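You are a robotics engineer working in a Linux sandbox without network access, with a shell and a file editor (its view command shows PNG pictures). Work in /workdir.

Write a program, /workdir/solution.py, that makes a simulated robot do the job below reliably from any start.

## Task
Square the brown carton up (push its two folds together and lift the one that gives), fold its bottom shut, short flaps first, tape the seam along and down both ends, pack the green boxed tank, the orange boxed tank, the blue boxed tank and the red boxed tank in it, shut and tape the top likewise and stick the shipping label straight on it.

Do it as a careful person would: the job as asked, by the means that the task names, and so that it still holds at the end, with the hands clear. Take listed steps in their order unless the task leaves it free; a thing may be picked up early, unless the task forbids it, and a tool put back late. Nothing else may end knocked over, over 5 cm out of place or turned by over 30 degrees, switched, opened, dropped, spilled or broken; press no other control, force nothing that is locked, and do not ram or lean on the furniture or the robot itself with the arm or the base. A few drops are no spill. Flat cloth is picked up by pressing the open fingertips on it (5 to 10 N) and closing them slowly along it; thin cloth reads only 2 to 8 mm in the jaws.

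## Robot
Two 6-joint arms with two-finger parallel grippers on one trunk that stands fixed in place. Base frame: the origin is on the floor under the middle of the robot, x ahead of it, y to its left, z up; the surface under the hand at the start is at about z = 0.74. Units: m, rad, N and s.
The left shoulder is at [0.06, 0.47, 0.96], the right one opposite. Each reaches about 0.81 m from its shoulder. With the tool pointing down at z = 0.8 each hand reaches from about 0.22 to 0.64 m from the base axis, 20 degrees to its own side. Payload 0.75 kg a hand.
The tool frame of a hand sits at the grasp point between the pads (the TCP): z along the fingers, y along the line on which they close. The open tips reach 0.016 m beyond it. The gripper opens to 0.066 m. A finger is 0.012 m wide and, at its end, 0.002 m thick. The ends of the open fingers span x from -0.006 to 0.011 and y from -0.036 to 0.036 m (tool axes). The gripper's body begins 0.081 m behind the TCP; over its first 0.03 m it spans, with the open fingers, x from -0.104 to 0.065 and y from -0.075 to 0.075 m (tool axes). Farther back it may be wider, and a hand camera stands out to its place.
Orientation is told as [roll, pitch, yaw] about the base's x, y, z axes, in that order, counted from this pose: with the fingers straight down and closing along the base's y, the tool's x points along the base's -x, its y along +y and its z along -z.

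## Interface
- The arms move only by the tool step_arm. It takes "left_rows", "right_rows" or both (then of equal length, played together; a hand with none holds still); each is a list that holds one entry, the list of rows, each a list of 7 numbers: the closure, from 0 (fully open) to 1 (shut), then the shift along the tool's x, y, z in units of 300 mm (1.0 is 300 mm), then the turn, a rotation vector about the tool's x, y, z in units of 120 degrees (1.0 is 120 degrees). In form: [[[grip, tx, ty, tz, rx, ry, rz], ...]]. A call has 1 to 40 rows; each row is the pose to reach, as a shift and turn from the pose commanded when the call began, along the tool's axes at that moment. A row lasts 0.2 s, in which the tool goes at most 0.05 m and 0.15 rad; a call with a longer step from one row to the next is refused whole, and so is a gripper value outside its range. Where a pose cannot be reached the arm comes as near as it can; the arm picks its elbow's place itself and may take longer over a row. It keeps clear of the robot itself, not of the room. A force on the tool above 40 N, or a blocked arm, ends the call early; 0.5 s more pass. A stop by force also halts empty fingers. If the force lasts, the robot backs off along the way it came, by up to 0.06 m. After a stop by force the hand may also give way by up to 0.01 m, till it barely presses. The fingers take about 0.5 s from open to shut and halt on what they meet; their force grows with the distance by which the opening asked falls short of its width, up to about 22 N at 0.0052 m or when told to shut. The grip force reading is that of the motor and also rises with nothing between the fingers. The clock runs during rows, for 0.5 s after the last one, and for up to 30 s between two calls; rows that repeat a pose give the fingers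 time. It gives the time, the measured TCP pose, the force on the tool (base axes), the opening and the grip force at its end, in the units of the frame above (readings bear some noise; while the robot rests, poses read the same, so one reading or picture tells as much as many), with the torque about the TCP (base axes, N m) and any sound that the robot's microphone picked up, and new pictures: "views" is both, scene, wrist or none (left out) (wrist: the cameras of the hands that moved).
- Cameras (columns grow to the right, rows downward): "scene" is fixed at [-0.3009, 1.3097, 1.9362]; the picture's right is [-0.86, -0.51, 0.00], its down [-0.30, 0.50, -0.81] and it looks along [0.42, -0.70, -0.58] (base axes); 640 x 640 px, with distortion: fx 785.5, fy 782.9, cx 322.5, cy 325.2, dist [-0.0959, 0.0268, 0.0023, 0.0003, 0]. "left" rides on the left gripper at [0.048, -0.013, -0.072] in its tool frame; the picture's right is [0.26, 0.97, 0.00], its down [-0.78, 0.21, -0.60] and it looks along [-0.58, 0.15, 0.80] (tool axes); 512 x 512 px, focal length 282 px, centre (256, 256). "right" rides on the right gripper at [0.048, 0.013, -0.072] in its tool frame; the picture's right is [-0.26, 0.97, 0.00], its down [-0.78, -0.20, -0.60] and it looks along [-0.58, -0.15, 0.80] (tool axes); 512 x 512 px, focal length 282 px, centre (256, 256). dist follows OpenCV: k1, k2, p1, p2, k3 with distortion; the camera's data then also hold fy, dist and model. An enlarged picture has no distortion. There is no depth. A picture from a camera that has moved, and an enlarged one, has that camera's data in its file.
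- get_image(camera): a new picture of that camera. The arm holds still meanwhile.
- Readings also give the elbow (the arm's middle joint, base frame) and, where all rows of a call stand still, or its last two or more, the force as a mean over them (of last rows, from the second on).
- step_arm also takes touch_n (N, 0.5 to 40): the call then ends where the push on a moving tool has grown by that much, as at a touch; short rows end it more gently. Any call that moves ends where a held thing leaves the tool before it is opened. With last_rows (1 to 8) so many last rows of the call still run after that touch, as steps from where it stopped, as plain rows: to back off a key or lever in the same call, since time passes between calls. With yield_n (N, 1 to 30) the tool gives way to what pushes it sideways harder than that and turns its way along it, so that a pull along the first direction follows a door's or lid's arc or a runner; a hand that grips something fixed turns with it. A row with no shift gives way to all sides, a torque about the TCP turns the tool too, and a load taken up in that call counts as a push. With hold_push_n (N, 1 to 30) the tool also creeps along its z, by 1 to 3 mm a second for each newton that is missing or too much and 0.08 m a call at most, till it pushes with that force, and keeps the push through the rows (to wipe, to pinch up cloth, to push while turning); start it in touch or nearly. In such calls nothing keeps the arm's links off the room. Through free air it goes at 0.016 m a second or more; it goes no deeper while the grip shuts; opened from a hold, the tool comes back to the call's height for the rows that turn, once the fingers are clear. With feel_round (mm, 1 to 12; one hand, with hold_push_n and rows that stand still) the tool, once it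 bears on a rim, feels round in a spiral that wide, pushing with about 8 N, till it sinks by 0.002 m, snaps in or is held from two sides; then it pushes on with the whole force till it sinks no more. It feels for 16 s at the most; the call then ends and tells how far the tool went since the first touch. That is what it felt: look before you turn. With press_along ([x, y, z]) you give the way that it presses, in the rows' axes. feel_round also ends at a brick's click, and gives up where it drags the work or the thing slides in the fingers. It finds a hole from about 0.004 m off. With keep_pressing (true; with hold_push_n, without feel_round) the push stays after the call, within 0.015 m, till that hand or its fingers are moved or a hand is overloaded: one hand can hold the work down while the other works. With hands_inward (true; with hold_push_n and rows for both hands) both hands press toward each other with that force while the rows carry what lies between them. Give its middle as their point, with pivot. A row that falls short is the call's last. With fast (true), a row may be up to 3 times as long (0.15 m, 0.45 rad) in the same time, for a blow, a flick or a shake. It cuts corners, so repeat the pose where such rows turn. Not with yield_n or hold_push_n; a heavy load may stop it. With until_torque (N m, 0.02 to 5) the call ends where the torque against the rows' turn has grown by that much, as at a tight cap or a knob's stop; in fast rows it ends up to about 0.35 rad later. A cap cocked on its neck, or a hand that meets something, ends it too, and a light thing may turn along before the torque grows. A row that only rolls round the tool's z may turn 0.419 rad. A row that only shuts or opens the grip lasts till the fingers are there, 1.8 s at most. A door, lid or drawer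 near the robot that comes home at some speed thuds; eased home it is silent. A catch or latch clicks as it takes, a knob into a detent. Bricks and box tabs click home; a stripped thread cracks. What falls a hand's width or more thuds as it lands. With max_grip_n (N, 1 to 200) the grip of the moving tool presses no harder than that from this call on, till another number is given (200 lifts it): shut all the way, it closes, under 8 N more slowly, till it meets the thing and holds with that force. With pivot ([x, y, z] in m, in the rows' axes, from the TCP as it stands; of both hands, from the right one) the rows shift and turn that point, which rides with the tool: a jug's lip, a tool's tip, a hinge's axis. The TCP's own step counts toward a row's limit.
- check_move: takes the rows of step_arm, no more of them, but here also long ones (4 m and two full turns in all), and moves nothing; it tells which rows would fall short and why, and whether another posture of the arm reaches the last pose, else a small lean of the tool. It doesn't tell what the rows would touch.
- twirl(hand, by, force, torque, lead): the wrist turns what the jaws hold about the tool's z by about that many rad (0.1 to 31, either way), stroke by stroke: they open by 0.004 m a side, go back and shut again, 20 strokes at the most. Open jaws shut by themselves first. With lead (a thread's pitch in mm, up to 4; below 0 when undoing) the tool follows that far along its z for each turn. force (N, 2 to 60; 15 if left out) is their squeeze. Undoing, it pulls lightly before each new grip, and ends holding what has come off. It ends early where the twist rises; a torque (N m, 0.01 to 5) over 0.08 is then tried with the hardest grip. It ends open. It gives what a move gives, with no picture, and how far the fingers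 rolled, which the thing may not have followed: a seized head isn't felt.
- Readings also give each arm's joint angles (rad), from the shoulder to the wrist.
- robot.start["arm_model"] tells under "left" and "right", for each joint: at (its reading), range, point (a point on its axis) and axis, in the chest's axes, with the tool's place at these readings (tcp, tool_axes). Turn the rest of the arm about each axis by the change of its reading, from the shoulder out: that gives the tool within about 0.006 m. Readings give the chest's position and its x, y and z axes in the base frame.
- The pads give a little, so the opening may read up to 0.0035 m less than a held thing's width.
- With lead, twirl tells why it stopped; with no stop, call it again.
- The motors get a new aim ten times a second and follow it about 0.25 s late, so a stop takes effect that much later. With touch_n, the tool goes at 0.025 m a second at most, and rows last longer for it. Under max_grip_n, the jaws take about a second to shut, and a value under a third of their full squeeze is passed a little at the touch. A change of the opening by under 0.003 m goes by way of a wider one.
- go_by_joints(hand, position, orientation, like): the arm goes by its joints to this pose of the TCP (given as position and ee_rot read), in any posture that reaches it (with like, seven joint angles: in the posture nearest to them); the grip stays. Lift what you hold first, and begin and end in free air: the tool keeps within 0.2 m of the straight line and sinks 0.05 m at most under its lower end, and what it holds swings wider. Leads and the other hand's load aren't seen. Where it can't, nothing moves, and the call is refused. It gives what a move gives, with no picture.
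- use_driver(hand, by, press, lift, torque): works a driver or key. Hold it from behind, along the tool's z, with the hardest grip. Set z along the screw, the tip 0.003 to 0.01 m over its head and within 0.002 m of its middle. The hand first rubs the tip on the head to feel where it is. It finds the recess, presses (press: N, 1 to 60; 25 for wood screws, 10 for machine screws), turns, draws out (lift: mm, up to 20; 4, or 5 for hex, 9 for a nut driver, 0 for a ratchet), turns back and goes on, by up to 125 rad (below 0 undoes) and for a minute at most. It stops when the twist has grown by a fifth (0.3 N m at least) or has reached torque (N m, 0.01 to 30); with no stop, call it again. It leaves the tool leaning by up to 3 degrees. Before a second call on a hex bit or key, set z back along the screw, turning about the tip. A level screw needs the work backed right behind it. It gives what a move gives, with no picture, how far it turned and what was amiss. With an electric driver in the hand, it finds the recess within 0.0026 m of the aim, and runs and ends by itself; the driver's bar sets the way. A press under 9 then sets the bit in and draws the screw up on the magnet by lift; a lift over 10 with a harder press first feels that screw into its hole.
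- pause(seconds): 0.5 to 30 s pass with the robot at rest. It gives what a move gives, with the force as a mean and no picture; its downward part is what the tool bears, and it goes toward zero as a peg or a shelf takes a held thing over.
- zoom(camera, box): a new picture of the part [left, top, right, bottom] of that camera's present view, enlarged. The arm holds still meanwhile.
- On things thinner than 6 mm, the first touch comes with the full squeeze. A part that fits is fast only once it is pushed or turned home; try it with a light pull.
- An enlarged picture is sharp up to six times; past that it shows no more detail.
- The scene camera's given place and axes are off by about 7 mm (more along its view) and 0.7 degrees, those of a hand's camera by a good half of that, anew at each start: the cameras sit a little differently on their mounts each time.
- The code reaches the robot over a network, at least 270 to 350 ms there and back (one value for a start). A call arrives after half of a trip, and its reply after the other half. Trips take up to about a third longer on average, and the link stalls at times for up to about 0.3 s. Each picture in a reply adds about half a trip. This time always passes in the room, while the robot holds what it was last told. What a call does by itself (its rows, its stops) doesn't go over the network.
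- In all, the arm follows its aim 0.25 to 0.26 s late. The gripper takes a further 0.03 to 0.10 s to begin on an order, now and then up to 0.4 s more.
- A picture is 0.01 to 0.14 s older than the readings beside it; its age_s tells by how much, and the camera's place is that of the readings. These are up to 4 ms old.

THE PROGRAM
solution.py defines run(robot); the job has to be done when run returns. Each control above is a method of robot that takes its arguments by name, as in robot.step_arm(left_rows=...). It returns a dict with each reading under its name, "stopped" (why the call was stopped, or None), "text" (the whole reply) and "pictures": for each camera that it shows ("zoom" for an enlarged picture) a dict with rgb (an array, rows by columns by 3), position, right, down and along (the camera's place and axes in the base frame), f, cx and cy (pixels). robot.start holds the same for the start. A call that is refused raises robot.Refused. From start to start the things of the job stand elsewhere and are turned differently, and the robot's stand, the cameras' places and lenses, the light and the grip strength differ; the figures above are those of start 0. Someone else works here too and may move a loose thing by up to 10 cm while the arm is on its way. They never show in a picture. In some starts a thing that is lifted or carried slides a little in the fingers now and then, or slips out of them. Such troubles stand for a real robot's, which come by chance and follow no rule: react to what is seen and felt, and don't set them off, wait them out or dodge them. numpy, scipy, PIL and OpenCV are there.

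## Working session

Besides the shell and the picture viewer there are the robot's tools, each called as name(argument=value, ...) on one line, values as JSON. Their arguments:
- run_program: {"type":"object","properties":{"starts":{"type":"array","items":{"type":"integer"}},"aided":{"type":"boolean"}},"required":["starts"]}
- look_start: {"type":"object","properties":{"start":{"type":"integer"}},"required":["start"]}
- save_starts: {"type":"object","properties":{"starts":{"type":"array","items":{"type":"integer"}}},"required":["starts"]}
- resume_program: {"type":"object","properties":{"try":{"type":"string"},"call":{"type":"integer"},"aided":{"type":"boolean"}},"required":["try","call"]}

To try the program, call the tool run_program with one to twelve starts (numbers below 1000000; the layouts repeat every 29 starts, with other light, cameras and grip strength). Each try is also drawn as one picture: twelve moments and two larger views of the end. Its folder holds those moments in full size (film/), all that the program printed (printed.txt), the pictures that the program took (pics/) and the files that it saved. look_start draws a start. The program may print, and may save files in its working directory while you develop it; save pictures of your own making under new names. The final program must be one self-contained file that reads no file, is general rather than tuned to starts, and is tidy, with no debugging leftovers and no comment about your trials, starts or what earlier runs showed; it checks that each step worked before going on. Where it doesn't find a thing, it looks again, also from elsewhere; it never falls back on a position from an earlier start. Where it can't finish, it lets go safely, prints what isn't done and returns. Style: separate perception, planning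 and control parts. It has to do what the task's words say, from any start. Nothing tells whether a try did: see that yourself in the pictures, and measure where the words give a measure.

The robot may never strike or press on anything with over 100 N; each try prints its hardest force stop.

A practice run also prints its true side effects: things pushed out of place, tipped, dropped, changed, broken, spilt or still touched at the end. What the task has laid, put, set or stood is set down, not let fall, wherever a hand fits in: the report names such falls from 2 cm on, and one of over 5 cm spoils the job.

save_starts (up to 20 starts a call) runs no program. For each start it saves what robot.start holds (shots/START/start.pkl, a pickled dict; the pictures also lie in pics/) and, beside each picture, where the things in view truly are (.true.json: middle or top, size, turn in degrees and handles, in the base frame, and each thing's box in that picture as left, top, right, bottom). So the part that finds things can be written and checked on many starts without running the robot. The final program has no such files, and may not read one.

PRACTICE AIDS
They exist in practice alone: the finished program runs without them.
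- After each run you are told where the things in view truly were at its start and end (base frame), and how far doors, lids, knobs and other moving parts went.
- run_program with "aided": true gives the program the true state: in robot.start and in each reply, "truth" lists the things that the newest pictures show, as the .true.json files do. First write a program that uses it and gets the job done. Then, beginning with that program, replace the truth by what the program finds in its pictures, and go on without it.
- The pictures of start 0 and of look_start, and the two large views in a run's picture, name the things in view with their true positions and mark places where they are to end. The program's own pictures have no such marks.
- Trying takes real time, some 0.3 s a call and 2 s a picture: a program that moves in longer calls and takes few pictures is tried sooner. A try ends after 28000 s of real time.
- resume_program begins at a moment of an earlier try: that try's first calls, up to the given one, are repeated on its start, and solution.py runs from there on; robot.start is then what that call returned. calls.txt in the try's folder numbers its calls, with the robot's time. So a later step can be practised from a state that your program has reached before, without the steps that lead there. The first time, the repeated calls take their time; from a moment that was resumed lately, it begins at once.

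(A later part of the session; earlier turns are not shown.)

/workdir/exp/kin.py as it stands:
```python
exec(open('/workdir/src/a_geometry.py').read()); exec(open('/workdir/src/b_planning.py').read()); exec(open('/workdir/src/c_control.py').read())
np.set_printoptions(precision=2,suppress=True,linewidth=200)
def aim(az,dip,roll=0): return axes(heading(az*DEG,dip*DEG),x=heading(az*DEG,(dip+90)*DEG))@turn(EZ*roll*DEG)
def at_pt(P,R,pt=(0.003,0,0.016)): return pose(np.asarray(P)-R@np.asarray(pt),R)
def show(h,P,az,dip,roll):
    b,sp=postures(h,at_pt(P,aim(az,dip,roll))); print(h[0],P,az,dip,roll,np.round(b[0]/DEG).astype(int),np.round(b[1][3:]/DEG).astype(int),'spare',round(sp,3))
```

```bash
cd /workdir && cat exp/dev.py exp/stand.py exp/s2.py exp/gun2.py; cat /tmp/k.py
```

```text
# ---------------- development harness ----------------
import pickle,time,traceback
np.set_printoptions(precision=4,suppress=True,linewidth=200)
LOG=open('log.txt','w')
def log(*a): print(*a,file=LOG,flush=True)
OFF={'left':np.array([0.0185,-0.0075,0.009,-0.022,0.0215,0.013]),'right':np.array([-0.0135,-0.003,0.004,0.02,0.019,0.025])}
SCENE={'position': np.array([-0.3009,  1.3097,  1.9362]), 'right': np.array([-0.8591, -0.5118,  0.    ]), 'down': np.array([-0.2992,  0.5022, -0.8113]), 'along': np.array([ 0.4152, -0.697 , -0.5846]), 'f': 785.5, 'cx': 322.5, 'cy': 325.2,'rgb':np.zeros((640,1))}
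def aim(az,dip,roll=0): return axes(heading(az*DEG,dip*DEG),x=heading(az*DEG,(dip+90)*DEG))@turn(EZ*roll*DEG)
def at_pt(P,R,pt=(0.003,0,0.016)): return pose(np.asarray(P)-R@np.asarray(pt),R)
def mm(v,n=0): return np.round(np.asarray(v)*1000,n) if n else np.round(np.asarray(v)*1000).astype(int)
def truth_line(T):
    def one(t):
        n=t['name'].replace('brown carton','').replace('bottom flap','b').replace('top flap','t').replace(' wall','w').replace('front ','F').replace('back ','B').replace('left ','L').replace('right ','R').strip()
        return n+' '+(str(t['now']) if 'now' in t else f"{mm(t['centre'])} y{t.get('yaw')} t{t.get('tilt')}")
    return '|'.join(one(t) for t in sorted(T or [],key=lambda t:t['name']) if (t['name'].startswith('brown') or 'tape' in t['name'] or 'label' in t['name']) and 'inside' not in t['name'])
class Rec:
    def __init__(s,robot,n=0):
        s._r=robot; s.start=robot.start; s.Refused=robot.Refused; s.n=n; s.f=open('rec.pkl','wb'); s.last=robot.start; s.rig=None; s.time=0
    def __getattr__(s,name):
        def call(**k):
            s.n+=1
            r=getattr(s._r,name)(**k); s.last=r; s.time=r.get('time',s.time)
            d={a:b for a,b in r.items() if a!='pictures'}; d.update(n=s.n,call=name,args=k,wall=time.time(),pics={c:{a:b for a,b in p.items() if a!='rgb'} for c,p in (r.get('pictures') or {}).items()})
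            pickle.dump(d,s.f); s.f.flush()
            if r.get('stopped'): log('  STOP',s.n,r['stopped'][:110])
            for l in r.get('text','').split('\n'):
                if any(w in l for w in('sound','heard','microph','out of reach')): log('  NOTE',s.n,l[:200])
            return r
        return call
def say(g,*hs,tag=''):
    log(g.robot.n,g.robot.time,tag,*[f"{h[0]} tip {mm(apply(g[h].tool,[0.003,0,0.016]))} err {mm((g[h].tool-g[h].goal)[:3,3],1)} F {g[h].force.round(0)} w {g[h].width}" for h in hs])
def state(g): log('     ',truth_line(g.robot.last.get('truth')))
def zoomat(g,cam,p,P,size):
    d=np.array(P)-p['position']; z=d@p['along']
    c=np.array([p['cx']+p['f']*(d@p['right'])/z,p['cy']+p['f']*(d@p['down'])/z]); h=size/2*p['f']/z
    W=p['rgb'].shape[0]; h=int(min(h,W/2-1)); c=np.clip(c,h,W-h).astype(int).tolist()
    return g.robot.zoom(camera=cam,box=[c[0]-h,c[1]-h,c[0]+h,c[1]+h])['pictures']['zoom']
def shot(g,P=(0.44,0,0.82),size=0.55):
    p=zoomat(g,"scene",SCENE,P,size); pts(g,"shot",()); pickle.dump(dict(n=g.robot.n,rgb=p['rgb']),CAMS); CAMS.flush()
def mark(g,name,extra=None):
    log('MARK',name,g.robot.n)
    pickle.dump(dict(n=g.robot.n,arms={h:vars(a) for h,a in g.arms.items()},extra=extra),open(f'mark_{name}.pkl','wb'))
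def begin(robot):
    st=pickle.loads(RESUME) if RESUME else None
    g=Rig(Rec(robot,st['n'] if st else 0)); g.extra=(st['extra'] if st else None) or {}
    for h in HANDS:
        if 'LOCAL' in globals(): continue
        if st: vars(g[h]).update(st['arms'][h])
        else: g[h].zero=OFF[h]; g[h].aim=g[h].q
    return g
def tr(g,name):
    return next((t for t in g.robot.last.get('truth') or [] if t['name']==name),None)
def wall_angle(g):
    for n in('left','right','back'):
        t=tr(g,f'brown carton {n} wall')
        if t: return round(180-t['now'],1) if n=='back' else t['now']
MOUNTFIX={'left':[.0025,-.008,-.0035,0,.0045,.004],'right':[.0027,-.002,.005,.004,-.001,0]}
def view_pose(h,target,az,dip,dist,xaz,px=(0,-0.4)):
    """tool pose whose camera sees target along (az,dip) at normalised pixel px; tool z leans toward azimuth xaz"""
    m=CAMERA_MOUNT[h]; ray=unit(m[:3,:3]@[px[0],px[1],1]); d=heading(az*DEG,dip*DEG)
    R=axes(d,x=heading(xaz*DEG,0)*-1 if dip>60 else -EZ)@axes(ray,x=EX).T
    return pose(np.asarray(target)-dist*d-R@m[:3,3],R)
CAMS=open('cams.pkl','wb')
def look(g,h,zoom=None):
    p=g.robot.get_image(camera=h)['pictures'][h] if zoom is None else g.robot.zoom(camera=h,box=list(zoom))['pictures']['zoom']
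    f=MOUNTFIX[h]; pickle.dump(dict(n=g.robot.n,cam=g[h].tool@CAMERA_MOUNT[h]@pose(f[:3],turn(f[3:])),tool=g[h].tool,**{k:p[k] for k in('rgb','f','cx','cy')}),CAMS); CAMS.flush()
    return p
ROLLER=np.array([0.141,-0.05,0.0]); ROLL=np.array([0.031,0.009,0.0])
def ring(c,r,zs): return [c+[r*np.cos(a),r*np.sin(a),z] for a in np.arange(0,6.28,0.3) for z in zs]
GUNPTS=np.array(ring(ROLLER,0.012,(-0.029,0.027))+ring(ROLL,0.0535,(-0.026,0.025))+[[-0.041,y,-0.029] for y in(-0.034,0.021)])
def gun_rot(az,psi):
    """travel azimuth az, handle psi above the travel direction"""
    t=heading(az*DEG); x=-(np.cos(psi*DEG)*t+np.sin(psi*DEG)*EZ); return axes(np.cross(EZ,t),x=x)
def gun_line(g,G=None):
    t=tr(g,'red tape gun')
    if not t: return 'gun ?'
    s=f"gun {mm(t['centre'])} y{t['yaw']} t{t['tilt']}"
    if G is not None:
        I=inverse(g['right'].tool@G); s+=f" off c{mm(apply(I,t['centre']))} h{mm(apply(I,t['handles'][0])-[-0.0935,-0.018,0])}"
    return s
def zoom_on(g,h,P,half=45):
    d=apply(inverse(g[h].tool@CAMERA_MOUNT[h]),P); c=np.clip(256+282*d[:2]/d[2],half,512-half).astype(int).tolist(); look(g,h,[c[0]-half,c[1]-half,c[0]+half,c[1]+half])
MARKS=open('marks.pkl','wb')
def pts(g,tag='',hs=HANDS):
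    pickle.dump(dict(n=g.robot.n,arms={h:vars(a) for h,a in g.arms.items()},extra=g.extra),MARKS); MARKS.flush()
    c=tr(g,'brown carton') or {}; f=lambda n:(lambda t:'-' if t is None else f"{t['now']:.0f}")(tr(g,f'brown carton {n} flap'))
    log(g.robot.n,f'{g.robot.time:.0f}s',tag,'th',wall_angle(g),' | '.join(' '.join(f(f'{w} {e}') for w in('front','left','back','right')) for e in('bottom','top')).replace('-0','0').replace('0 0 0 0','.'),mm(c.get('centre',[0])),c.get('yaw'),c.get('tilt'),*[f"{h[0]}{mm(apply(g[h].tool,[.003,0,.016]))} F{g[h].force.round().astype(int)}" for h in hs])

def parked(h,wrist): return np.r_[(-10 if h=='left' else 10)*DEG,-25*DEG,105*DEG,wrist]
def jump_q(g,h,q): g.jump(h,forward(h,q),like=q)
def go(g,h,T,which=0):
    q=postures(h,T)[0][which]
    if q[4]*g[h].aim[4]<0:
        jump_q(g,h,parked(h,g[h].aim[3:])); jump_q(g,h,parked(h,q[3:]))
    jump_q(g,h,q)

ROOM=[block((.1,-1,.6),(.9,1,.74)),block((-.2,-.38,.6),(.19,.38,.83)),block((.8,-1,.6),(.9,1,1.6)),block((.62,.05,.74),(.8,.47,.9)),block((.68,.05,.74),(.8,.47,1.005)),block((.25,.15,.74),(.62,.5,.785)),block((.29,-.39,.74),(.62,-.25,.797)),block((.47,-.6,.74),(.75,-.37,.817))]
def carton_block(N,top): return ROOM+[block((-.085,-.13,.74),(.085,.13,top),pose([*N[:2,3],0],N[:3,:3]))]
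TABLE=.74; LONG=.25; SHORT=.16
def diagonal(th):
    c=np.array([LONG+SHORT*np.cos(th*DEG),SHORT*np.sin(th*DEG)]); return np.linalg.norm(c),np.arctan2(c[1],c[0])/DEG
def pop(g,M):
    u=M[:3,1]; pl=[.008,0,.016]
    L=lambda y,z: M@at_pt([0,y,z],aim(-90,72,180),pl); R=lambda y,z,d=80: M@at_pt([0,y,z],aim(90,d,0),[-.002,0,.016])
    g.jump('left',L(.135,.79)); g.jump('right',R(-.297,.79))
    g.move({'left':L(.135,.75),'right':R(-.297,.752)}); g.move({'left':L(.135,.7405),'right':R(-.297,.7425)},speed=.02)
    yl=apply(inverse(M)@g['left'].tool,pl)[1]; yb=yl-.253
    g.move({'right':R(yl-.411,.7425)},speed=.03)
    g.move({h:g[h].goal for h in HANDS},push={'left':-8*u,'right':8*u})
    g.move({'right':R(yl-.411,.76)},speed=.03); pts(g,'up')
    still=[[[0,0,0,0,0,0,0]]*14]
    for f in(26,7): g.take(g.robot.step_arm(left_rows=still,right_rows=still,hold_push_n=f,hands_inward=True)); pts(g,f)
    arc=lambda a,dy=0:R(yb+dy-.163*np.cos(a*DEG)-.003*np.sin(a*DEG),.736+.161*np.sin(a*DEG),76)
    last=8
    for th,f in((25,9),(75,2)):
        g.move({'right':[arc(a) for a in np.linspace(last,th,6)[1:]],'left':[g['left'].goal]*5},speed=.06,push={'right':f*u,'left':-f*u}); pts(g,th); last=th
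    g.move({'right':[arc(a,-.004) for a in np.linspace(70,20,6)]+[arc(20,-.02)],'left':[g['left'].goal]*7},speed=.08,push={'right':0*u,'left':0*u}); pts(g,'rest')
    g.move({'left':shifted(g['left'].goal,.06*EZ+.01*u),'right':shifted(g['right'].goal,.04*EZ)}); pts(g,'free')
def cradle(hand,th,tilt,dip,gap,middle,back=0):
    """tool pose (carton frame) whose jaws cradle this hand's fold"""
    s=1 if hand=='left' else -1; span,ga=diagonal(th)
    up,low=(th-ga+tilt,ga-tilt) if s>0 else (ga-tilt,th-ga+tilt)
    a,b=np.tan(min(89,up+dip)*DEG),np.tan(max(0,low-dip)*DEG); depth=gap/(a+b)
    corner=np.array(middle)+s*(span/2+.003+back)*np.array([0,np.cos(tilt*DEG),-np.sin(tilt*DEG)])
    R=aim(-90*s,dip,-90*s); n=R[:,1]*np.sign(R[2,1])
    return at_pt(corner+depth*R[:,2]+n*(gap/2-depth*b),R)
def stand_up(g,M,over=130):
    u=M[:3,1]
    def lying(th): d,ga=diagonal(th); return np.array([0,.130-d/2*np.cos(ga*DEG),.742+d/2*np.sin(ga*DEG)])
    def both(th,tilt,dips,gaps,mid,back=0): return {h:M@cradle(h,th,tilt,dips[i],gaps[i],mid,back) for i,h in enumerate(HANDS)}
    W=(.066,.066); K0=both(25,diagonal(25)[1],(58,70),W,lying(25),.006)
    K0['right']=shifted(K0['right'],-.016*u)
    for h in HANDS: g.jump(h,shifted(K0[h],.045*EZ))
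    K0['left'][2,3]-=.0025
    g.move({h:shifted(K0[h],.01*EZ) for h in HANDS}); g.move(K0,speed=.02); pts(g,'K0')
    K1=both(32,diagonal(32)[1],(58,70),W,lying(32)); K1['left'][2,3]-=.0015
    g.move(K1,speed=.04,push={'left':-4*u,'right':4*u}); pts(g,'K1')
    mid=lambda th:[0,-.08,.748+LONG*np.sin(diagonal(th)[1]*DEG)]
    for th,dips,gaps,f in((50,(50,50),(.066,.06),3),(68,(25,25),(.05,.04),3),(76,(15,15),(.04,.04),3)):
        g.move(both(th,0,dips,gaps,mid(th)),speed=.08,spin=.5,opening=dict(zip(HANDS,gaps)),push={'left':-f*u,'right':f*u}); pts(g,th)
    def rolled(a,z,th):
        m=[-.05*a/90,-.08,z]; return {h:about(apply(M,m),u*a*DEG)@T@about([.003,0,.016],-EY*20*DEG*np.sin(a*DEG)) for h,T in both(th,0,[15*np.cos(a*DEG)]*2,gaps,m).items()}
    g.move(zipped([rolled(*k) for k in((5,.93,78),(30,.95,83),(60,.95,90),(90,.94,97),(90,.872,101))]),speed=.1,spin=.6); pts(g,'rolled')
    P0=apply(M,[-.05,-.08,.87]); P=np.array([.39,P0[1]-.02,.869]); v=heading(72*DEG)
    g.move(zipped([corners(P0+k*(P-P0),100+10*k,90-22*k,.03) for k in(.5,1)]),speed=.08,spin=.45,opening=O(.03),push={'left':-2*v,'right':2*v}); pts(g,'turned')
    g.move(zipped([corners(P,a,68,.025) for a in np.linspace(110,126,4)]),speed=.05,opening=O(.025)); pts(g,'over')
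    g.move(zipped([corners(P,a,68,.025) for a in np.linspace(126,70,8)]+[corners(P,70,68,.025,.02)]),speed=.05,push=O(0*EY)); pts(g,'released')
def frame(g): c=tr(g,'brown carton'); return pose([*c['centre'][:2],0],turn(EZ*(c['yaw']+90)*DEG))
def corners(P,th,phi,gap,back=0,dip=20):
    half=(LONG*heading((phi-th/2)*DEG)+SHORT*heading((phi+th/2)*DEG))/2
    half=half+(back+.003/np.sin(th/2*DEG)-gap/2/np.tan(th/2*DEG))*heading(phi*DEG)
    return {'left':at_pt(P+half,aim(phi-180,dip,180)),'right':at_pt(P-half,aim(phi,dip,180))}
def zipped(steps): return {h:[s[h] for s in steps] for h in steps[0]}
SIDE={'left':1,'right':-1}
def O(w): return {h:w for h in HANDS}
def spot(x,y,az): return pose([x,y,0],turn(EZ*(az-90)*DEG))
def standing(g,near=155):
    c=tr(g,'brown carton'); az=c['yaw']+180; th=wall_angle(g) or 90
    p=np.array(c['centre'])+.0815*heading((az-180+th)*DEG); return spot(p[0],p[1],near+wrap(az-near,180))
def sides(N,z,out): return {h:N@at_pt([s*(.083+out),0,z],aim(90+90*s,20,180),[.008,0,.016]) for h,s in SIDE.items()}
def squeeze(N,f): return {h:-f*s*N[:3,0] for h,s in SIDE.items()}
def align(g,M,N,z):
    g.sync(*HANDS)
    g.move(zipped([sides(M,z,.08),sides(M,z,.02)]),opening=O(.066)); g.move(sides(M,z,0),speed=.04,push=squeeze(M,3)); pts(g,'squeezed')
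    for k in(1,2):
        g.move(zipped([sides(blend(M,N,(k-j)/2),z+.002,0) for j in(.66,.33,0)]),speed=.08,spin=.4,push=squeeze(blend(M,N,k/2),3))
    g.move(sides(N,z-.002,0)); g.move(sides(N,z,.03),speed=.05,push=squeeze(N,0)); pts(g,'aligned')
def shut(g,N,rim):
    N=shifted(N,rim*EZ); X=N[:3,0]
    def near(a,r,lift=0): return N@at_pt([0,.125-r*np.sin(a*DEG)+(.006+lift)*np.cos(a*DEG),r*np.cos(a*DEG)+(.006+lift)*np.sin(a*DEG)],aim(-90,48))
    R=lambda x,y,z,dip,az=0: N@at_pt([x,y,z],aim(az,dip))
    L=lambda x,y,z,dip=22,az=190: N@at_pt([x,y,z],aim(az,dip,180),[-.002,0,.016])
    B=carton_block(N,rim+.085); g.move({},opening={'right':0})
    g.travel('left',near(0,.06,.02),B); g.travel('right',R(0,-.175,.055,60),B); pts(g,'ready')
    far=lambda a,r,dip,lift=0: R(.005,-.125+r*np.sin(a*DEG)-(.005+lift)*np.cos(a*DEG),r*np.cos(a*DEG)+(.005+lift)*np.sin(a*DEG),dip)
    g.move({'left':[near(a,.055) for a in(0,20,45)],'right':[far(0,.055,62,.012),far(20,.055,66,.003),far(45,.058,70)]},speed=.05); pts(g,45)
    g.move({'left':[near(a,r) for a,r in((65,.053),(85,.05),(105,.048),(125,.046))],'right':[far(a,r,d) for a,r,d in((65,.058,74),(85,.056,78),(105,.055,78),(126,.055,78))]},speed=.05,push=O(-4*EZ))
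    g.take(g.robot.pause(seconds=7)); pts(g,'creased')
    g.move({'left':[near(a,r) for a,r in((100,.048),(70,.05),(45,.055),(0,.09))],'right':[far(a,r,78) for a,r in((100,.055),(70,.056),(50,.065))]+[R(0,0,.05,78)]},speed=.08,push=O(0*EZ)); pts(g,'let go')
    g.move({'right':R(0,0,0,78),'left':near(0,.09,.04)},opening={'left':0}); g.move({},opening={'right':.066})
    g.move({'right':R(-.003,0,-.034,78)},speed=.03,push={'right':-3*EZ}); pts(g,'both held')
    g.travel('left',L(.11,.05,.1,10),B); pts(g,'left off')
    g.move({'left':[L(.072,.05,.092,6),L(.058,.05,.081,6),L(.04,.05,.074,7)]},speed=.04); pts(g,'20')
    g.move({'left':[L(.02,.05,.069,8),L(.006,.05,.063,10)]},speed=.04,push={'left':-4*EZ}); pts(g,'trapped'); shot(g,(.4,-.04,.9),.45)
    g.move({'right':[R(-.008,0,-.015,78),R(-.015,0,0.01,78),R(-.025,0,.06,75),R(-.04,0,.12,70)]},speed=.06); pts(g,'risen')
    shut_long(g,N)
def shut_long(g,N):
    R=lambda x,y,z,dip,az=0: N@at_pt([x,y,z],aim(az,dip))
    L=lambda x,y,z,dip=22,az=190: N@at_pt([x,y,z],aim(az,dip,180),[-.002,0,.016])
    edge=lambda a,up=0: L(.08-.081*np.sin(a*DEG)-.018,.05,.0035+.081*np.cos(a*DEG)+.003+up,np.interp(a,(40,90),(12,21)))
    def face(s,a,r,up=0):
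        x,z=.08-r*np.sin(a*DEG)+(.004+up)*np.cos(a*DEG),.0035+r*np.cos(a*DEG)+(.004+up)*np.sin(a*DEG)
        return L(x,.03,z,32) if s>0 else R(-x,.03,z+.004,np.interp(a,(30,90),(28,38)),20)
    g.move({'left':[edge(a) for a in(50,60,75,90)]},speed=.05); pts(g,'one shut')
    g.move({'right':[R(-.08,0,.12,70,10),R(-.14,.03,.12,70,20),R(-.14,.04,.1,50,20),face(-1,0,.06,.03)]},opening={'right':.04})
    g.move({'left':[edge(a) for a in(75,60,45)]+[edge(45,.01),face(1,45,.056,.02)]},speed=.08,push={'left':0*EZ}); pts(g,'let go')
    g.move({'left':[face(1,a,.056) for a in(45,60,75,91)]},speed=.06,push={'left':-4*EZ},opening={'left':.04}); pts(g,'again')
    g.move({'right':[face(-1,a,.058) for a in(0,20,40,60,75,93)],'left':[g['left'].goal]*6},speed=.05,push={'left':-10*EZ,'right':-3*EZ}); pts(g,'shut')
    g.take(g.robot.pause(seconds=5)); shot(g,(.4,-.04,.9),.45)
    g.move({h:[face(s,a,.057) for a in(75,60,45)]+[face(s,45,.057,.03)] for h,s in SIDE.items()},speed=.08,push=O(0*EZ)); pts(g,'half open')
def run(robot):
    g=begin(robot); stand_up(g,frame(g))
    N=spot(.39,-.04,155); align(g,standing(g,200),N,.875); N=standing(g); g.extra['N']=N; log(N[:2,3])
    shut(g,N,.918); shot(g,(.4,-.04,.9))
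def run(robot):
    g=begin(robot); h='right'
    t=tr(g,'red tape gun'); G0=pose(t['centre'],turn(EZ*t['yaw']*DEG))
    L=at_pt([0.46,0.17,0.7425],aim(-90,60,0))
    g.move({'left':[shifted(g['left'].goal,[0,0.1,0.03]),shifted(L,[0,0,0.03])]},opening={h:0}); g.move({'left':L},speed=0.03); say(g,'left')
    look(g,'left')
    G=inverse(g[h].tool)@G0; iG=inverse(G)
    def st(tag): log(g.robot.n,tag,'roller',mm(apply(g[h].tool@G,ROLLER)),'F',g[h].force.round(),'Fl',g['left'].force.round(),g[h].width,gun_line(g,G))
    R1=gun_rot(180,75); path=[]; grip=g[h].tool[:3,3]
    for s in np.linspace(0,1,11)[1:]:
        R=blend(G0,pose((0,0,0),R1),s)[:3,:3]; F=pose(grip-R@iG[:3,3]+[0,0.05*s,0],R)
        F[2,3]+=0.74-apply(F,GUNPTS)[:,2].min()+max(0,s-0.65)*0.1
        path.append(F@iG)
    g[h].load=(0.45,apply(G,[0.02,-0.01,0]))
    g.move({h:path},spin=0.5); st('up')
    def P(x,z,psi): R=gun_rot(180,psi); return pose(np.array([x,0,z])-R@ROLLER,R)@iG
    g.move({h:P(0.53,0.80,60)}); st('over'); mark(g,'over',dict(G=G))
    Z=(106,20,406,320); z0=0.7515+0.012
    g.move({h:P(0.53,z0-0.006,60)},speed=0.03); st('down'); look(g,'left',Z); mark(g,'down',dict(G=G))
    g.move({h:P(0.48,z0-0.006,60)},speed=0.03); st('drag'); look(g,'left',Z)
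    g.move({h:P(0.43,z0-0.006,60)},speed=0.03); st('drag'); look(g,'left',Z); mark(g,'laid',dict(G=G))
    g.move({h:P(0.41,z0+0.03,60)},speed=0.03); st('lift'); look(g,'left',Z); shot(g,(0.45,0,0.8),0.35)
exec(open('/workdir/exp/kin.py').read())
ROLLER=np.array([0.141,-0.05,0.0])
def gun_rot(az,psi):
    t=heading(az*DEG); x=-(np.cos(psi*DEG)*t+np.sin(psi*DEG)*EZ); return axes(np.cross(EZ,t),x=x)
for lean,roll,w in((30,0,0),(40,0,0),(50,0,0),(60,0,0),(90,180,1),(105,180,1)):
  iG=at_pt([-.052,-.0185,-.007],aim(0,lean,roll))
  for az in range(95,186,10):
    ok=[]
    for cx in(.40,.44,.48):
     for cy in(-.14,-.10,-.06,-.02):
      t=heading(az*DEG); Q=[];S=[]
      for top in(.925,.847):
       for y,z,psi in((-.16,-.055,110),(-.125,.012,95),(-.03,.012,50),(.125,.012,35),(.14,-.055,33),(.145,-.055,60)):
        R=gun_rot(az,psi); T=pose(np.r_[cx,cy,top]+y*t+z*EZ-R@ROLLER,R)@iG; b,sp=postures('right',T); Q.append(b[w]/DEG*[1,1,1,1,1-2*w,1]); S.append(sp)
      Q=np.array(Q); cross=np.abs(np.diff(Q[:,3])).max()>150
      if not cross and min(S)>.03 and abs(Q[:,3]).max()<168 and Q[:,4].min()>15 and abs(Q[:,5]).max()<168: ok.append(f"({cx},{cy}:{abs(Q[:,3]).max():.0f},{Q[:,4].min():.0f},{min(S):.2f})".replace('0.','.'))
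    if ok: print(lean,az,len(ok),*ok[-4:])
```

```bash
cd /workdir && cat exp/gun1.py exp/gun3.py exp/s3.py exp/kin.py camview.py loc.py; ls sim runs; ls runs/039*; cat show_truth.py
```

```text
def run(robot):
    g=begin(robot); h='right'
    g.jump('left',at_pt([0.3,0.55,1.0],aim(20,70)))
    for tgt,az,dip,dist,z in (((0.46,-0.325,0.78),0,90,0.27,(106,0,406,300)),((0.595,-0.355,0.79),0,90,0.14,(176,63,336,223)),((0.37,-0.337,0.78),0,90,0.16,(106,0,406,300))):
        g.jump(h,view_pose(h,tgt,az,dip,dist,0)); look(g,h,z)
    h='left'
    g.jump('right',at_pt([0.3,-0.5,1.0],aim(0,70)))
    g.jump(h,view_pose(h,(0.46,-0.325,0.77),-85,8,0.33,0)); look(g,h,(106,0,406,300))
    h='right'
    G=at_pt([0.405,-0.336,0.762],aim(2,88,0))
    g.jump(h,shifted(G,[0,0,0.1])); g.move({h:G},speed=0.08); say(g,h); mark(g,'over')
    g.move({},opening={h:0}); say(g,h); state(g); log(g.robot.last['right_grasp_force'])
    g.move({h:shifted(G,[0,0,0.03])},speed=0.03,rest=3); say(g,h); state(g); look(g,'left',(106,0,406,300))
    g.move({h:shifted(G,[0,0,0.09])},speed=0.03,rest=3); say(g,h); state(g); log(g.robot.last['text'][:900]); look(g,'left',(106,0,406,300))
    g.robot.pause(seconds=5); state(g)
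def run(robot):
    g=begin(robot); h='right'; G=g.extra['G']; iG=inverse(G); g[h].load=(0.33,g[h].load[1])
    def st(tag): log(g.robot.n,tag,'roller',mm(apply(g[h].tool@G,ROLLER)),'F',g[h].force.round(),'Fl',g['left'].force.round(),g[h].width,gun_line(g,G))
    def P(x,z,psi): R=turn(EX*-3.5*DEG)@gun_rot(180,psi); return pose(np.array([x,0.095,z])-R@ROLLER,R)@iG
    L=at_pt([0.44,0.18,0.742],aim(-90,45,0))
    g.move({'left':[shifted(g['left'].goal,[0,0,0.02]),shifted(L,[0,0,0.02]),L]},speed=0.05)
    Z=(56,0,456,400); z0=0.749+0.012; up={h:[0,0,0]}
    for psi,f,x0,x1 in ((81,20,0.47,0.41),(60,8,0.41,0.46),(134,8,0.42,0.39)):
        g.move({h:[shifted(g[h].goal,[0,0,0.02]),P(x0,z0+0.015,psi)]},speed=0.15,push=up)
        g.move({h:P(x0,z0-0.008,psi)},speed=0.03)
        g.move({h:P(x0,z0-0.008,psi)},push={h:[0,0,-f]},rest=4); st(f'down {psi}')
        g.move({h:P(x1,z0-0.008,psi)},speed=0.03); st('drag'); look(g,'left',Z); mark(g,f'laid{psi}',dict(G=G))
        g.move({h:P(x1,z0+0.02,psi)},speed=0.03,push=up); st('lift'); look(g,'left',Z)
def run(robot):
    g=begin(robot); shut_long(g,shifted(g.extra['N'],.918*EZ)); shot(g,(.4,-.04,.9))
exec(open('/workdir/src/a_geometry.py').read()); exec(open('/workdir/src/b_planning.py').read()); exec(open('/workdir/src/c_control.py').read())
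np.set_printoptions(precision=2,suppress=True,linewidth=200)
def aim(az,dip,roll=0): return axes(heading(az*DEG,dip*DEG),x=heading(az*DEG,(dip+90)*DEG))@turn(EZ*roll*DEG)
def at_pt(P,R,pt=(0.003,0,0.016)): return pose(np.asarray(P)-R@np.asarray(pt),R)
def show(h,P,az,dip,roll):
    b,sp=postures(h,at_pt(P,aim(az,dip,roll))); print(h[0],P,az,dip,roll,np.round(b[0]/DEG).astype(int),np.round(b[1][3:]/DEG).astype(int),'spare',round(sp,3))
#!/usr/bin/env python3
"""camview.py cols size [run]: log + upright montage of the pictures taken with look()/shot()"""
import sys,glob,os,re; sys.path.insert(0,'/workdir/exp')
from recs import *
run=sys.argv[3] if len(sys.argv)>3 else os.path.basename(sorted(glob.glob('/workdir/runs/*'))[-1])
os.system('date +%T'); print(re.sub(' +',' ',open(f'/workdir/runs/{run}/log.txt').read()))
cols,size=int(sys.argv[1]),int(sys.argv[2]); ims=[]
for c in cams(run):
    im=cv2.resize(c['rgb'][:,:,::-1],(size,size),interpolation=cv2.INTER_AREA)
    if c.get('cam') is not None:
        up=c['cam'][2,:2]; k=int(round(np.arctan2(up[0],-up[1])/(np.pi/2))); im=np.rot90(im,k).copy()
    cv2.putText(im,str(c['n']),(3,14),0,0.5,(0,255,255)); ims.append(im)
while len(ims)%cols: ims.append(0*ims[0])
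if ims: cv2.imwrite('/tmp/m.png',np.vstack([np.hstack(ims[i:i+cols]) for i in range(0,len(ims),cols)]))
#!/usr/bin/env python3
"""loc.py [layout] [key=value..]: run solution.py on the local replica; t=1,2,3 draws those times; v=az,el,span"""
import sys,os,time,traceback; sys.path.insert(0,'/workdir/sim')
import replica,numpy as np
kw=dict(a.split('=') for a in sys.argv[1:] if '=' in a); pos=[a for a in sys.argv[1:] if '=' not in a]
times=kw.pop('t',None); views=kw.pop('v','20,35,0.8'); cols=int(kw.pop('cols',4)); px=int(kw.pop('n',330)); quiet=kw.pop('q',None); src=kw.pop('src','/workdir/solution.py')
d=f'/tmp/loc{os.getpid()}'; os.makedirs(d,exist_ok=True); os.chdir(d)
S={'LOCAL':True}; exec(compile(open(src).read(),src,'exec'),S)
kw={k:eval(v) for k,v in kw.items()}
if S.get('RESUME'): kw['q0']={h:a['aim'] for h,a in S['pickle'].loads(S['RESUME'])['arms'].items()}
r=replica.Robot(int(pos[0]) if pos else 0,**kw); t0=time.time()
try: S['run'](r)
except Exception: traceback.print_exc(limit=-3)
if os.path.exists('log.txt'): os.system(f"sed 's/  */ /g' log.txt | tail -n {quiet or 200}")
r.report(); print(f'sim {r.d.time:.0f}s wall {time.time()-t0:.0f}s'); os.system(f'rm -r {d}')
if times:
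    T=np.linspace(*eval(times.replace(':',','))) if ':' in times else eval('['+times+']')
    r.film(T,cols,px,views=[dict(zip(('az','el','span'),eval(v))) for v in views.split('/')])
runs:
002_start1
003_start0
004_start2
004_start4
004_start6
005_start0
006_start0
007_start5
007_start8
008_start0
008_start7
009_start0
010_start0
011_start0
012_start0
013_start0
014_start0
015_start0
016_start0
017_start0
018_start0
019_start0
020_start0
021_start0
022_start0
023_start0
024_start0
025_start0
026_start0
027_start0
028_start0
029_start0
030_start0
031_start0
032_start0
033_start0
034_start0
035_start0
036_start0
037_start0
038_start0
039_start0

sim:
layouts.json
mklayouts.py
replica.py
calls.txt
cams.pkl
film
film.png
log.txt
marks.pkl
pics
printed.txt
rec.pkl
solution.py
import json,glob,sys,pickle
for s in sys.argv[1:]:
    seen={}
    for f in glob.glob(f'shots/{s}/pics/*.true.json'):
        for t in json.load(open(f))['things']:
            k=(t['name'],tuple(t.get('centre',t.get('top',[]))))
            seen[k]=t
    st=pickle.load(open(f'shots/{s}/start.pkl','rb'))
    print('== start',s,st['left_position'],st['right_position'],st['pictures']['scene']['position'])
    for k,t in sorted(seen.items()):
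        if 'flap' in k[0] or 'wall' in k[0]: continue
        print('  ',{a:b for a,b in t.items() if a!='box'})
```

View /workdir/start0/pics/000_scene.png

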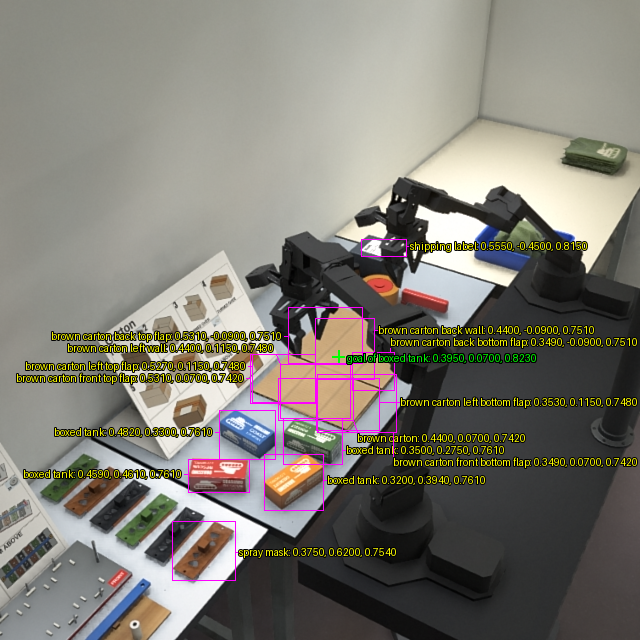

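```bash
cd /workdir && grep -l "0.595,-0.355" runs/*/solution.py; grep -l "laid{psi}" runs/*/solution.py; grep -l "gun_rot(180,75)" runs/*/solution.py; ls pics; r=$(grep -l "0.595,-0.355" runs/*/solution.py | head -1 | cut -d/ -f2); ./camview.py 3 430 $r | head -5
```

```text
runs/019_start0/solution.py
runs/022_start0/solution.py
runs/023_start0/solution.py
runs/020_start0/solution.py
01:39:29
12 19.5 r tip [ 405 -336 761] err [-0.4 -0.1 -1.4] F [0. 1. 2.] w 0.0659
MARK over 12
13 20.9 r tip [ 404 -336 760] err [-0.6 -0.2 -1.9] F [ 2. -0. 5.] w 0.0218
 [440 70 742] y-90.0 t0|Bb 0.0|Bt 0.0|backw 178.0|Fb 0.0|Ft 0.0|Lt 0.0|leftw 2.0|label feeder [ 581 -450 777] y-90.0 t0|red tape gun [ 459 -315 769] y2.0 t0|shipping label [ 555 -450 815] y-90.0 t0
```

View /tmp/m.png

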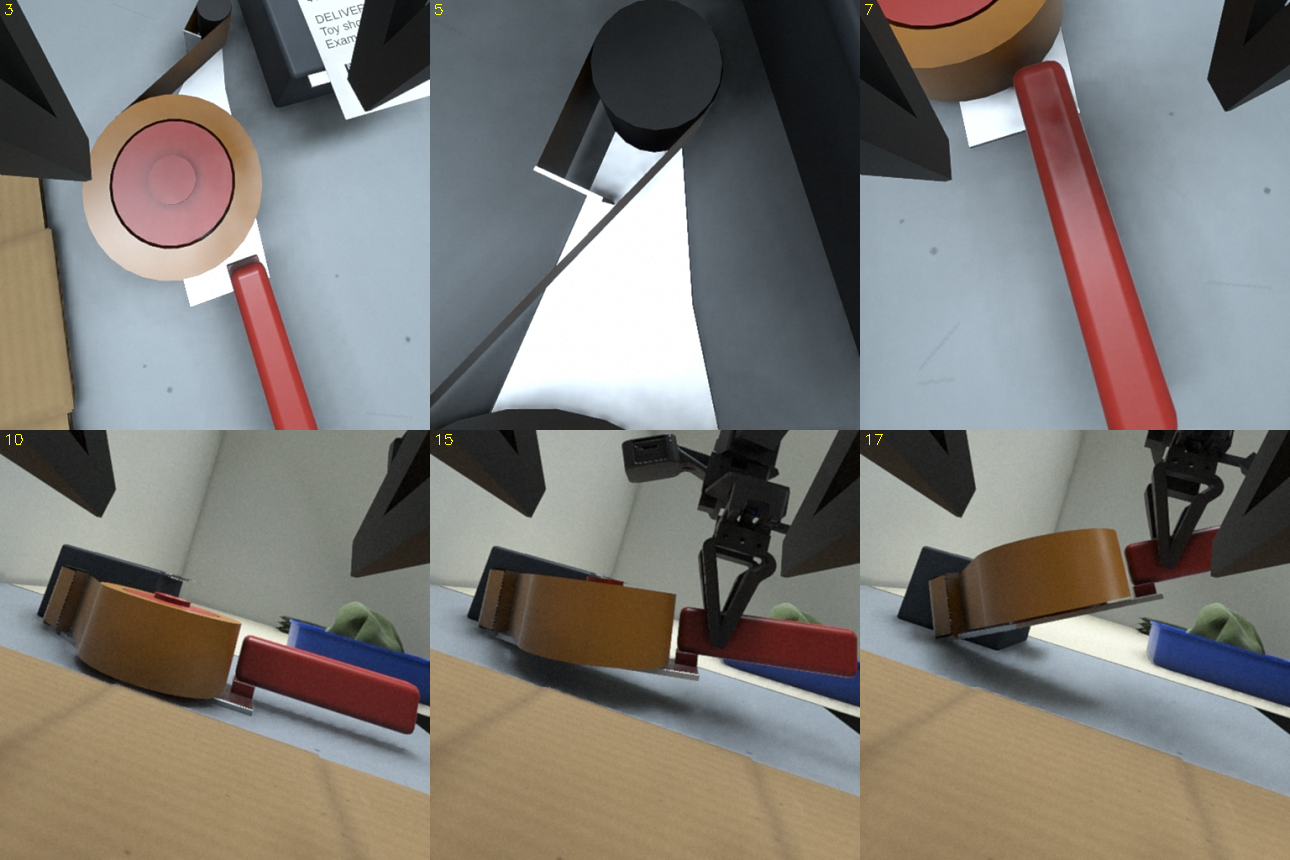

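```bash
cd /workdir && wc sim/replica.py && sed -n 1,200p sim/replica.py | cut -c1-260 | head -130
```

```text
  199  1109 18259 sim/replica.py
"""My own rough MuJoCo replica of the cell, built from measurements, for designing motions."""
import mujoco,numpy as np,cv2,json,pickle,os
from scipy.spatial import ConvexHull
exec(open('/workdir/src/a_geometry.py').read())
K=np.array([62,240,210,78,37,12.0]); SAGK=np.array([43,380,330,60,150,30]); PLAY=np.array([0.003,0.011,0.009,0.002,0.002,0.003])
MASSES=((1,0.79,(0.02,0,0.2)),(2,0.73,(0,0,0.186)),(5,0.72,(-0.008,0,0.1)))
MOUNT={"left": pose([0.0485,-0.013,-0.0725],turn([-0.5437,-0.418,1.265])),"right": pose([0.0482,0.013,-0.072],turn([-0.4476,-0.5825,1.76]))}
MUF=float(os.environ.get("MUF",.4))
def S(v): return ' '.join(f'{x:.6g}' for x in np.ravel(v))
def Q(R): return S(np.roll(Rotation.from_matrix(R).as_quat(),1))
def box(name,lo,hi,extra=''):
    lo,hi=np.array(lo,float),np.array(hi,float); return f'<geom name="{name}" type="box" pos="{S((lo+hi)/2)}" size="{S(abs(hi-lo)/2)}" {extra}/>'
def arm(h,play):
    c='class="arm"'; J=lambda j:f'<joint name="{h}{j}" axis="{S(JOINT_AXIS[j])}" frictionloss="{play[j]*K[j]}" damping="{K[j]*0.08}" armature="{[.15,.15,.1,.03,.02,.01][j]}" solreffriction="0.004 1" solimpfriction="0.999 0.9999 0.001"/>'
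    s=1 if h=='right' else -1
    fing=''.join(f'<body name="{h}f{k}" gravcomp="1"><joint name="{h}f{k}" type="slide" axis="0 {1-2*k} 0" range="0 0.033" armature="1" damping="150"/><geom name="{h}.finger{k}" type="mesh" mesh="finger{k}" {c} mass="0.02" priority="1" friction="{MUF} 0.002 0.
    return f'''<body pos="{S(SHOULDER[h])}" gravcomp="1">{J(0)}<geom name="{h}.base" type="cylinder" size="0.05 0.03" {c} mass=".2"/>
<body gravcomp="1">{J(1)}<geom name="{h}.upper" type="capsule" fromto="0 0 0.02 0 0 0.3" size="0.025" {c} mass=".79"/>
<body pos="{S(LINK[1])}" gravcomp="1">{J(2)}<geom name="{h}.elbow" size="0.045" {c} mass=".2"/><geom name="{h}.fore" type="capsule" fromto="0 0 0.03 0 0 0.26" size="0.028" {c} mass=".5"/>
<body pos="0 0 0.3" gravcomp="1">{J(3)}<geom name="{h}.wrist" size="0.038" {c} mass=".1"/><body gravcomp="1">{J(4)}<geom name="{h}.wrist2" type="capsule" fromto="0 0 0 0 0 0.03" size="0.03" {c} mass=".1"/>
<body name="{h}tool" pos="0 0 {HAND_LENGTH}" gravcomp="1">{J(5)}
{box(h+'.motor',(-.03,-.03,-.165),(.03,.03,-.096),c+' mass=".35"')}{box(h+'.rail',(-.02,-.075,-.096),(.02,.075,-.072),c+' mass=".1"')}
{box(h+'.bracket',(-.104,-.024,-.137),(-.06,.024,-.092),c+' mass=".05"')}{box(h+'.strut',(-.06,-.012,-.137),(-.03,.012,-.115),c+' mass=".01"')}{box(h+'.cam',(.041,s*.015-.012,-.092),(.065,s*.015+.012,-.068),c+' mass=".01"')}{fing}
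</body></body></body></body></body></body>'''.replace('class="arm"',f'class="arm" contype="{2 if s>0 else 4}" conaffinity="{5 if s>0 else 3}"')
def wall(name,L,H,inner,P):
    """frame: x along the wall from its hinge, y inward, z up"""
    m=lambda a:f'class="card" mass="{a*P["density"]}"'; out=box('carton.'+name,(0,-.003,-H),(L,0,H),m(L*2*H))
    for e,s in(('top',1),('bottom',-1)):
        out+=f'<body name="{name} {e}" pos="0 0 {s*H}"><joint name="{name} {e}" axis="{-s} 0 0" range="{P["flap_range"]}" stiffness="{P["kflap"]*L}" damping="{0.03*L}" frictionloss="{P["frf"]*L}" armature="2e-4" solreffriction="0.003 1" solimpfriction="0.9999 
    return out+inner
def carton(T,P):
    hinge=lambda n,s:f'<joint name="{n}" axis="0 0 {s}" ref="{np.pi/2}" range="{2*DEG} {P["wall_max"]*DEG}" stiffness="{P["kwall"] if n=="w0" else 0}" frictionloss="{P["fr"]*.38 if n=="w0" else 0}" damping="0.004" armature="2e-4" solreffriction="0.003 1" solim
    R=turn(EZ*np.pi/2); nest=lambda n,j,s,L,inner:f'<body name="{n}" pos="{L} 0 0" quat="{Q(R)}">{hinge(j,s)}{inner}</body>'
    x=nest('left','w0',-1,.25,wall('left',.16,.047,nest('back','w1',1,.16,wall('back',.25,.0505,nest('right','w2',-1,.25,wall('right',.16,.047,'',P)),P)),P))
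    return f'<body name="front" pos="{S(T[:3,3])}" quat="{Q(T[:3,:3])}"><freejoint/>'+wall('front',.25,.0505,x,P)+'</body>'
PARAMS=dict(density=0.52,kwall=0.35,kflap=1.5,fr=0.16,frf=0.55,keep=0.78,give=0.55,flap_range='-2.2 3.0',wall_max=135,mu=0.35,mu_card=0.4)
def layout(n):
    p=f'/workdir/sim/layouts.json'; return json.load(open(p))[str(n)]
class Robot:
    class Refused(Exception): pass
    def __init__(s,n=0,seed=0,noise=1.0,**over):
        P=s.P=dict(PARAMS,**over); L=s.L=layout(n); rng=s.rng=np.random.default_rng(seed); rx,ry=L['room']
        free=lambda name,c,yaw,g:f'<body name="{name}" pos="{S(c)}" quat="{Q(turn(EZ*yaw*DEG))}"><freejoint/>{g}</body>'
        c,yaw=L['carton']; R=turn(EZ*(yaw+90)*DEG)@np.c_[EY,EZ,EX]; T=pose(np.array([c[0],c[1],.7431])-.125*R[:,0],R); th0=2*DEG
        if 'at' in P:   # x, y, yaw, turn about the long axis (0 lying, 90 bottom up, -90 upright), wall angle
            x,y,yaw,tip,th0=P['at']; th0*=DEG; R=turn(EZ*(yaw+90)*DEG)@turn(EY*tip*DEG)@np.c_[EY,EZ,EX]
            T=pose(np.array([x,y,{0:.7431,90:.8701,-90:.7936}[tip]])-.125*R[:,0]-(tip!=0)*.08*R[:,1],R)
        cols=dict(green='.2 .45 .15 1',orange='.9 .5 .1 1',blue='.1 .3 .7 1',red='.7 .15 .12 1')
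        things=''.join(free('tank '+k,[*v[0][:2],.7611],v[1],box('tank.'+k,(-.0575,-.026,-.021),(.0575,.026,.021),f'mass=".08" rgba="{cols[k]}"')) for k,v in L['tanks'].items())
        things+=free('gun',[*L['gun'][0][:2],.7691],L['gun'][1],box('gun.handle',(-.1535,-.0295,-.015),(-.031,-.0075,.015),'mass=".06" rgba=".7 .1 .1 1"')+box('gun.plate',(-.041,-.04,-.029),(.08,.021,-.027),'mass=".05" rgba=".8 .8 .8 1"')+box('gun.plate2',(.08
        lc,ly=L['label']; d=heading((ly+90)*DEG)
        things+=free('feeder',[*(np.array(lc)+.026*d)[:2],.7776],ly+90,box('feeder',(-.059,-.06,-.0375),(.059,.06,.0375),'mass=".6" rgba=".12 .13 .16 1"')+box('label',(-.083,-.038,.037),(.031,.038,.038),'mass=".001" rgba="1 1 1 1"'))
        st=box('table',(.24+rx,-.53+ry-.1,.70),(.78+rx,.5+ry,.74),'rgba=".6 .66 .72 1"')+box('stand',(-.2,-.65,.7),(.19,.65,.83),'rgba=".2 .2 .2 1"')+box('wall',(.8+rx,-1,.7),(.82+rx,1,1.2),'rgba=".85 .85 .8 1"')
        st+=f'<geom name="leaflet" type="box" pos="{.655+rx} {.26+ry} .873" size=".003 .21 .149" euler="0 0.47 0" rgba=".95 .95 .9 1"/>'
        fv=lambda k:S([[x,(1-2*k)*y,z] for z,xs,t in((.016,(-.002,.008),.002),(-.03,(-.019,.019),.022),(-.05,(-.027,.027),.0255),(-.072,(-.02,.02),.0255)) for x in xs for y in(0,t)])
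        s.play={h:PLAY*(1+noise*rng.normal(0,.15,6)) for h in HANDS}; s.err={h:noise*rng.normal(0,.002,6) for h in HANDS}
        xml=f'''<mujoco><compiler angle="radian"/><option timestep="0.001" integrator="implicitfast" cone="elliptic" impratio="10"><flag multiccd="enable"/></option>
<default><geom friction="{P['mu']}" solref="0.003 1" solimp="0.97 0.995 0.0005"/><default class="arm"><geom rgba=".25 .25 .27 1" friction=".5"/></default><default class="card"><geom rgba=".72 .55 .35 1" friction="{min(P['mu'],P['mu_card'])}"/></default></defau
<asset><mesh name="finger0" vertex="{fv(0)}"/><mesh name="finger1" vertex="{fv(1)}"/></asset>
<worldbody>{st}{things}{carton(T,P)}{''.join(arm(h,s.play[h]) for h in HANDS)}</worldbody>
<contact>{''.join(f'<exclude body1="{a}" body2="{b}"/>' for a,b in(('front','right'),('front','back'),('left','right')))}{''.join(f'<exclude body1="{h}f0" body2="{h}f1"/>' for h in HANDS)}</contact>
<equality><joint joint1="w1" joint2="w0" solref=".002 1" solimp=".999 .9999 .001"/><joint joint1="w2" joint2="w0" solref=".002 1" solimp=".999 .9999 .001"/>{''.join(f'<joint joint1="{h}f0" joint2="{h}f1" solref=".003 1" solimp=".99 .999 .001"/>' for h in HANDS
<actuator>{''.join(''.join(f'<position joint="{h}{j}" kp="{K[j]}"/>' for j in range(6))+''.join(f'<position joint="{h}f{k}" kp="8460" forcerange="-22 22"/>' for k in(0,1)) for h in HANDS)}</actuator></mujoco>'''
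        m=s.m=mujoco.MjModel.from_xml_string(xml); d=s.d=mujoco.MjData(m)
        s.adr={h:m.joint(h+'0').qposadr[0] for h in HANDS}; s.dof={h:m.joint(h+'0').dofadr[0] for h in HANDS}
        s.flaps=[f'{w} {e}' for e in('bottom','top') for w in('front','left','back','right')]
        s.creases=np.array([m.joint(n).qposadr[0] for n in['w0']+s.flaps]); m.qpos_spring[s.creases]=0; m.qpos_spring[s.creases[0]]=th0+((.085*np.cos(th0)-.05)/P['kwall'] if 'at' in P and P['at'][3]==0 else 0)
        for n in('w0','w1','w2'): d.joint(n).qpos=th0
        for i,(n,a) in enumerate(zip(s.flaps,P.get('flaps',[]))):
            d.joint(n).qpos=a*DEG; m.qpos_spring[s.creases[i+1]]=a*DEG
            if i<P.get('taped',0): m.joint(n).stiffness=30
        s.qc={}; s.cmd={}; s.grip={h:0 for h in HANDS}
        for h in HANDS:
            s.qc[h]=P['q0'][h] if 'q0' in P else joints_from_reading(h,L['q'][h]); s.cmd[h]=forward(h,s.qc[h]); d.qpos[s.adr[h]:s.adr[h]+8]=[*(s.qc[h]+s.err[h]),.033,.033]
        s.queue=[]; s.touched={}; s.frames=[]; s.hulls={}; s.hook=None; s.wait(0.5); d.time=0; s.frames=[]; s.first={t['id']:t for t in s.truth()}; s.start=s.reply()
        s.start['pictures']={}
    def tick(s):
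        m,d=s.m,s.d; s.queue.append({h:(s.qc[h].copy(),s.grip[h]) for h in HANDS}); now=s.queue[0]
        if len(s.queue)>8: s.queue.pop(0)
        for i,h in enumerate(HANDS):
            q,c=now[h]; d.ctrl[8*i:8*i+8]=[*(q+s.err[h]),*[.033*(1-c)-(.003 if c>=1 else 0)]*2]
            if len(s.frames)==0 or round(d.time/.02)%5==0:
                F=link_frames(h,q); t=np.zeros(6)
                for l,ms,cc in MASSES:
                    p=apply(F[l],cc)
                    for j in range(1,l+1): r=p-F[j][:3,3]; a=F[j][:3,:3]@JOINT_AXIS[j]; t[j]+=9.81*ms*(r[0]*a[1]-r[1]*a[0])
                d.qfrc_applied[s.dof[h]:s.dof[h]+6]=t*K/SAGK
        mujoco.mj_step(m,d,20)
        a=d.qpos[s.creases]; r=m.qpos_spring[s.creases]; k=np.r_[s.P["keep"],[.56]*8]
        m.qpos_spring[s.creases]=np.clip(r,k*(a-s.P['give']),np.maximum(k*(a+s.P['give']),a+.3))
        for g1,g2 in d.contact.geom[d.contact.dist<0]:
            s.touched.setdefault((g1,g2),[]).append(d.time)
        if round(d.time/.02)%10==0: s.frames.append((d.time,d.qpos.copy()))
        if s.hook: s.hook(s)
    def wait(s,t):
        for _ in range(round(t/.02)): s.tick()
    def q(s,h): return s.d.qpos[s.adr[h]:s.adr[h]+6]-s.err[h]
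    def wrench(s,h):
        mujoco.mj_rnePostConstraint(s.m,s.d); root=s.m.body(h+'tool').rootid[0]
        return np.r_[s.d.cfrc_ext[s.m.body_rootid==root,3:].sum(0),0,0,0]
    def body(s,n): b=s.d.body(n); return pose(b.xpos,b.xmat.reshape(3,3))
    def truth(s):
        def one(name,id,T,**k): return dict(name=name,id=id,centre=T[:3,3].round(3).tolist(),yaw=round(np.arctan2(T[1,0],T[0,0])/DEG),tilt=round(np.arccos(np.clip(T[2,2],-1,1))/DEG),pose=T,**k)
        F=s.body('front'); th=round(s.d.joint('w0').qpos[0]/DEG,1)
        out=[one('brown carton','carton',F@pose([.125,-.0015,0],np.c_[-EX,EZ,EY]))]
        for w,L in(('left',.16),('back',.25),('right',.16)): out.append(dict(name=f'brown carton {w} wall',id=w,now=round(180-th,1) if w=='back' else th,centre=apply(s.body(w),[L/2,-.0015,0]).tolist(),axis=(-F[:3,2]).tolist()))
        for n in s.flaps:
            L=.25 if n[0] in'fb' else .16; B=s.body(n); out.append(dict(name=f'brown carton {n} flap',id=n,now=round(s.d.joint(n).qpos[0]/DEG,1),pivot=apply(B,[L/2,0,0]).tolist()))
        G=s.body('gun'); out.append(one('red tape gun','gun',G,handles=[apply(G,[-.0935,-.018,0]).tolist()]))
        out+=[one('boxed tank',k,s.body('tank '+k)) for k in s.L['tanks']]; out.append(one('shipping label','label',s.body('feeder')@pose([-.026,0,.0375],turn(-EZ*np.pi/2))))
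        return out
    def reply(s,stopped=None):
        r=dict(stopped=stopped,text='',time=round(s.d.time,1),truth=s.truth())
        for h in HANDS:
            T=forward(h,s.q(h)); w=s.wrench(h)
            r.update({h+'_position':T[:3,3].tolist(),h+'_ee_rot':rotation_to_reading(T[:3,:3]),h+'_joint angles':np.round(joints_to_reading(h,s.q(h)),3).tolist(),h+'_ft_force':w[:3].round(1).tolist(),h+'_wrist_torque':w[3:].round(2).tolist(),h+'_width':round(s
        return r
    def solve(s,h,T,near):
        q,sp=nearest_posture(h,T,near); lim=np.minimum(q-JOINT_LOW,JOINT_HIGH-q)
        if sp<0 or lim.min()<0: s.bad(h,'REACH' if sp<0 else f'LIMIT{lim.argmin()}')
        return np.clip(q,JOINT_LOW,JOINT_HIGH)
    def bad(s,h,w): s.touched.setdefault((h,w),[]).append(s.d.time)
    def glide(s,to,t):
        a={h:s.qc[h] for h in to}; n=round(t/.02)
        for i in range(n):
            for h in to: s.qc[h]=a[h]+(to[h]-a[h])*(i+1)/n
            s.tick()
    def step_arm(s,**k):
        s.wait(.16); hs=[h for h in HANDS if h+'_rows' in k]; c0=dict(s.cmd); stopped=None
        for h in hs:
```

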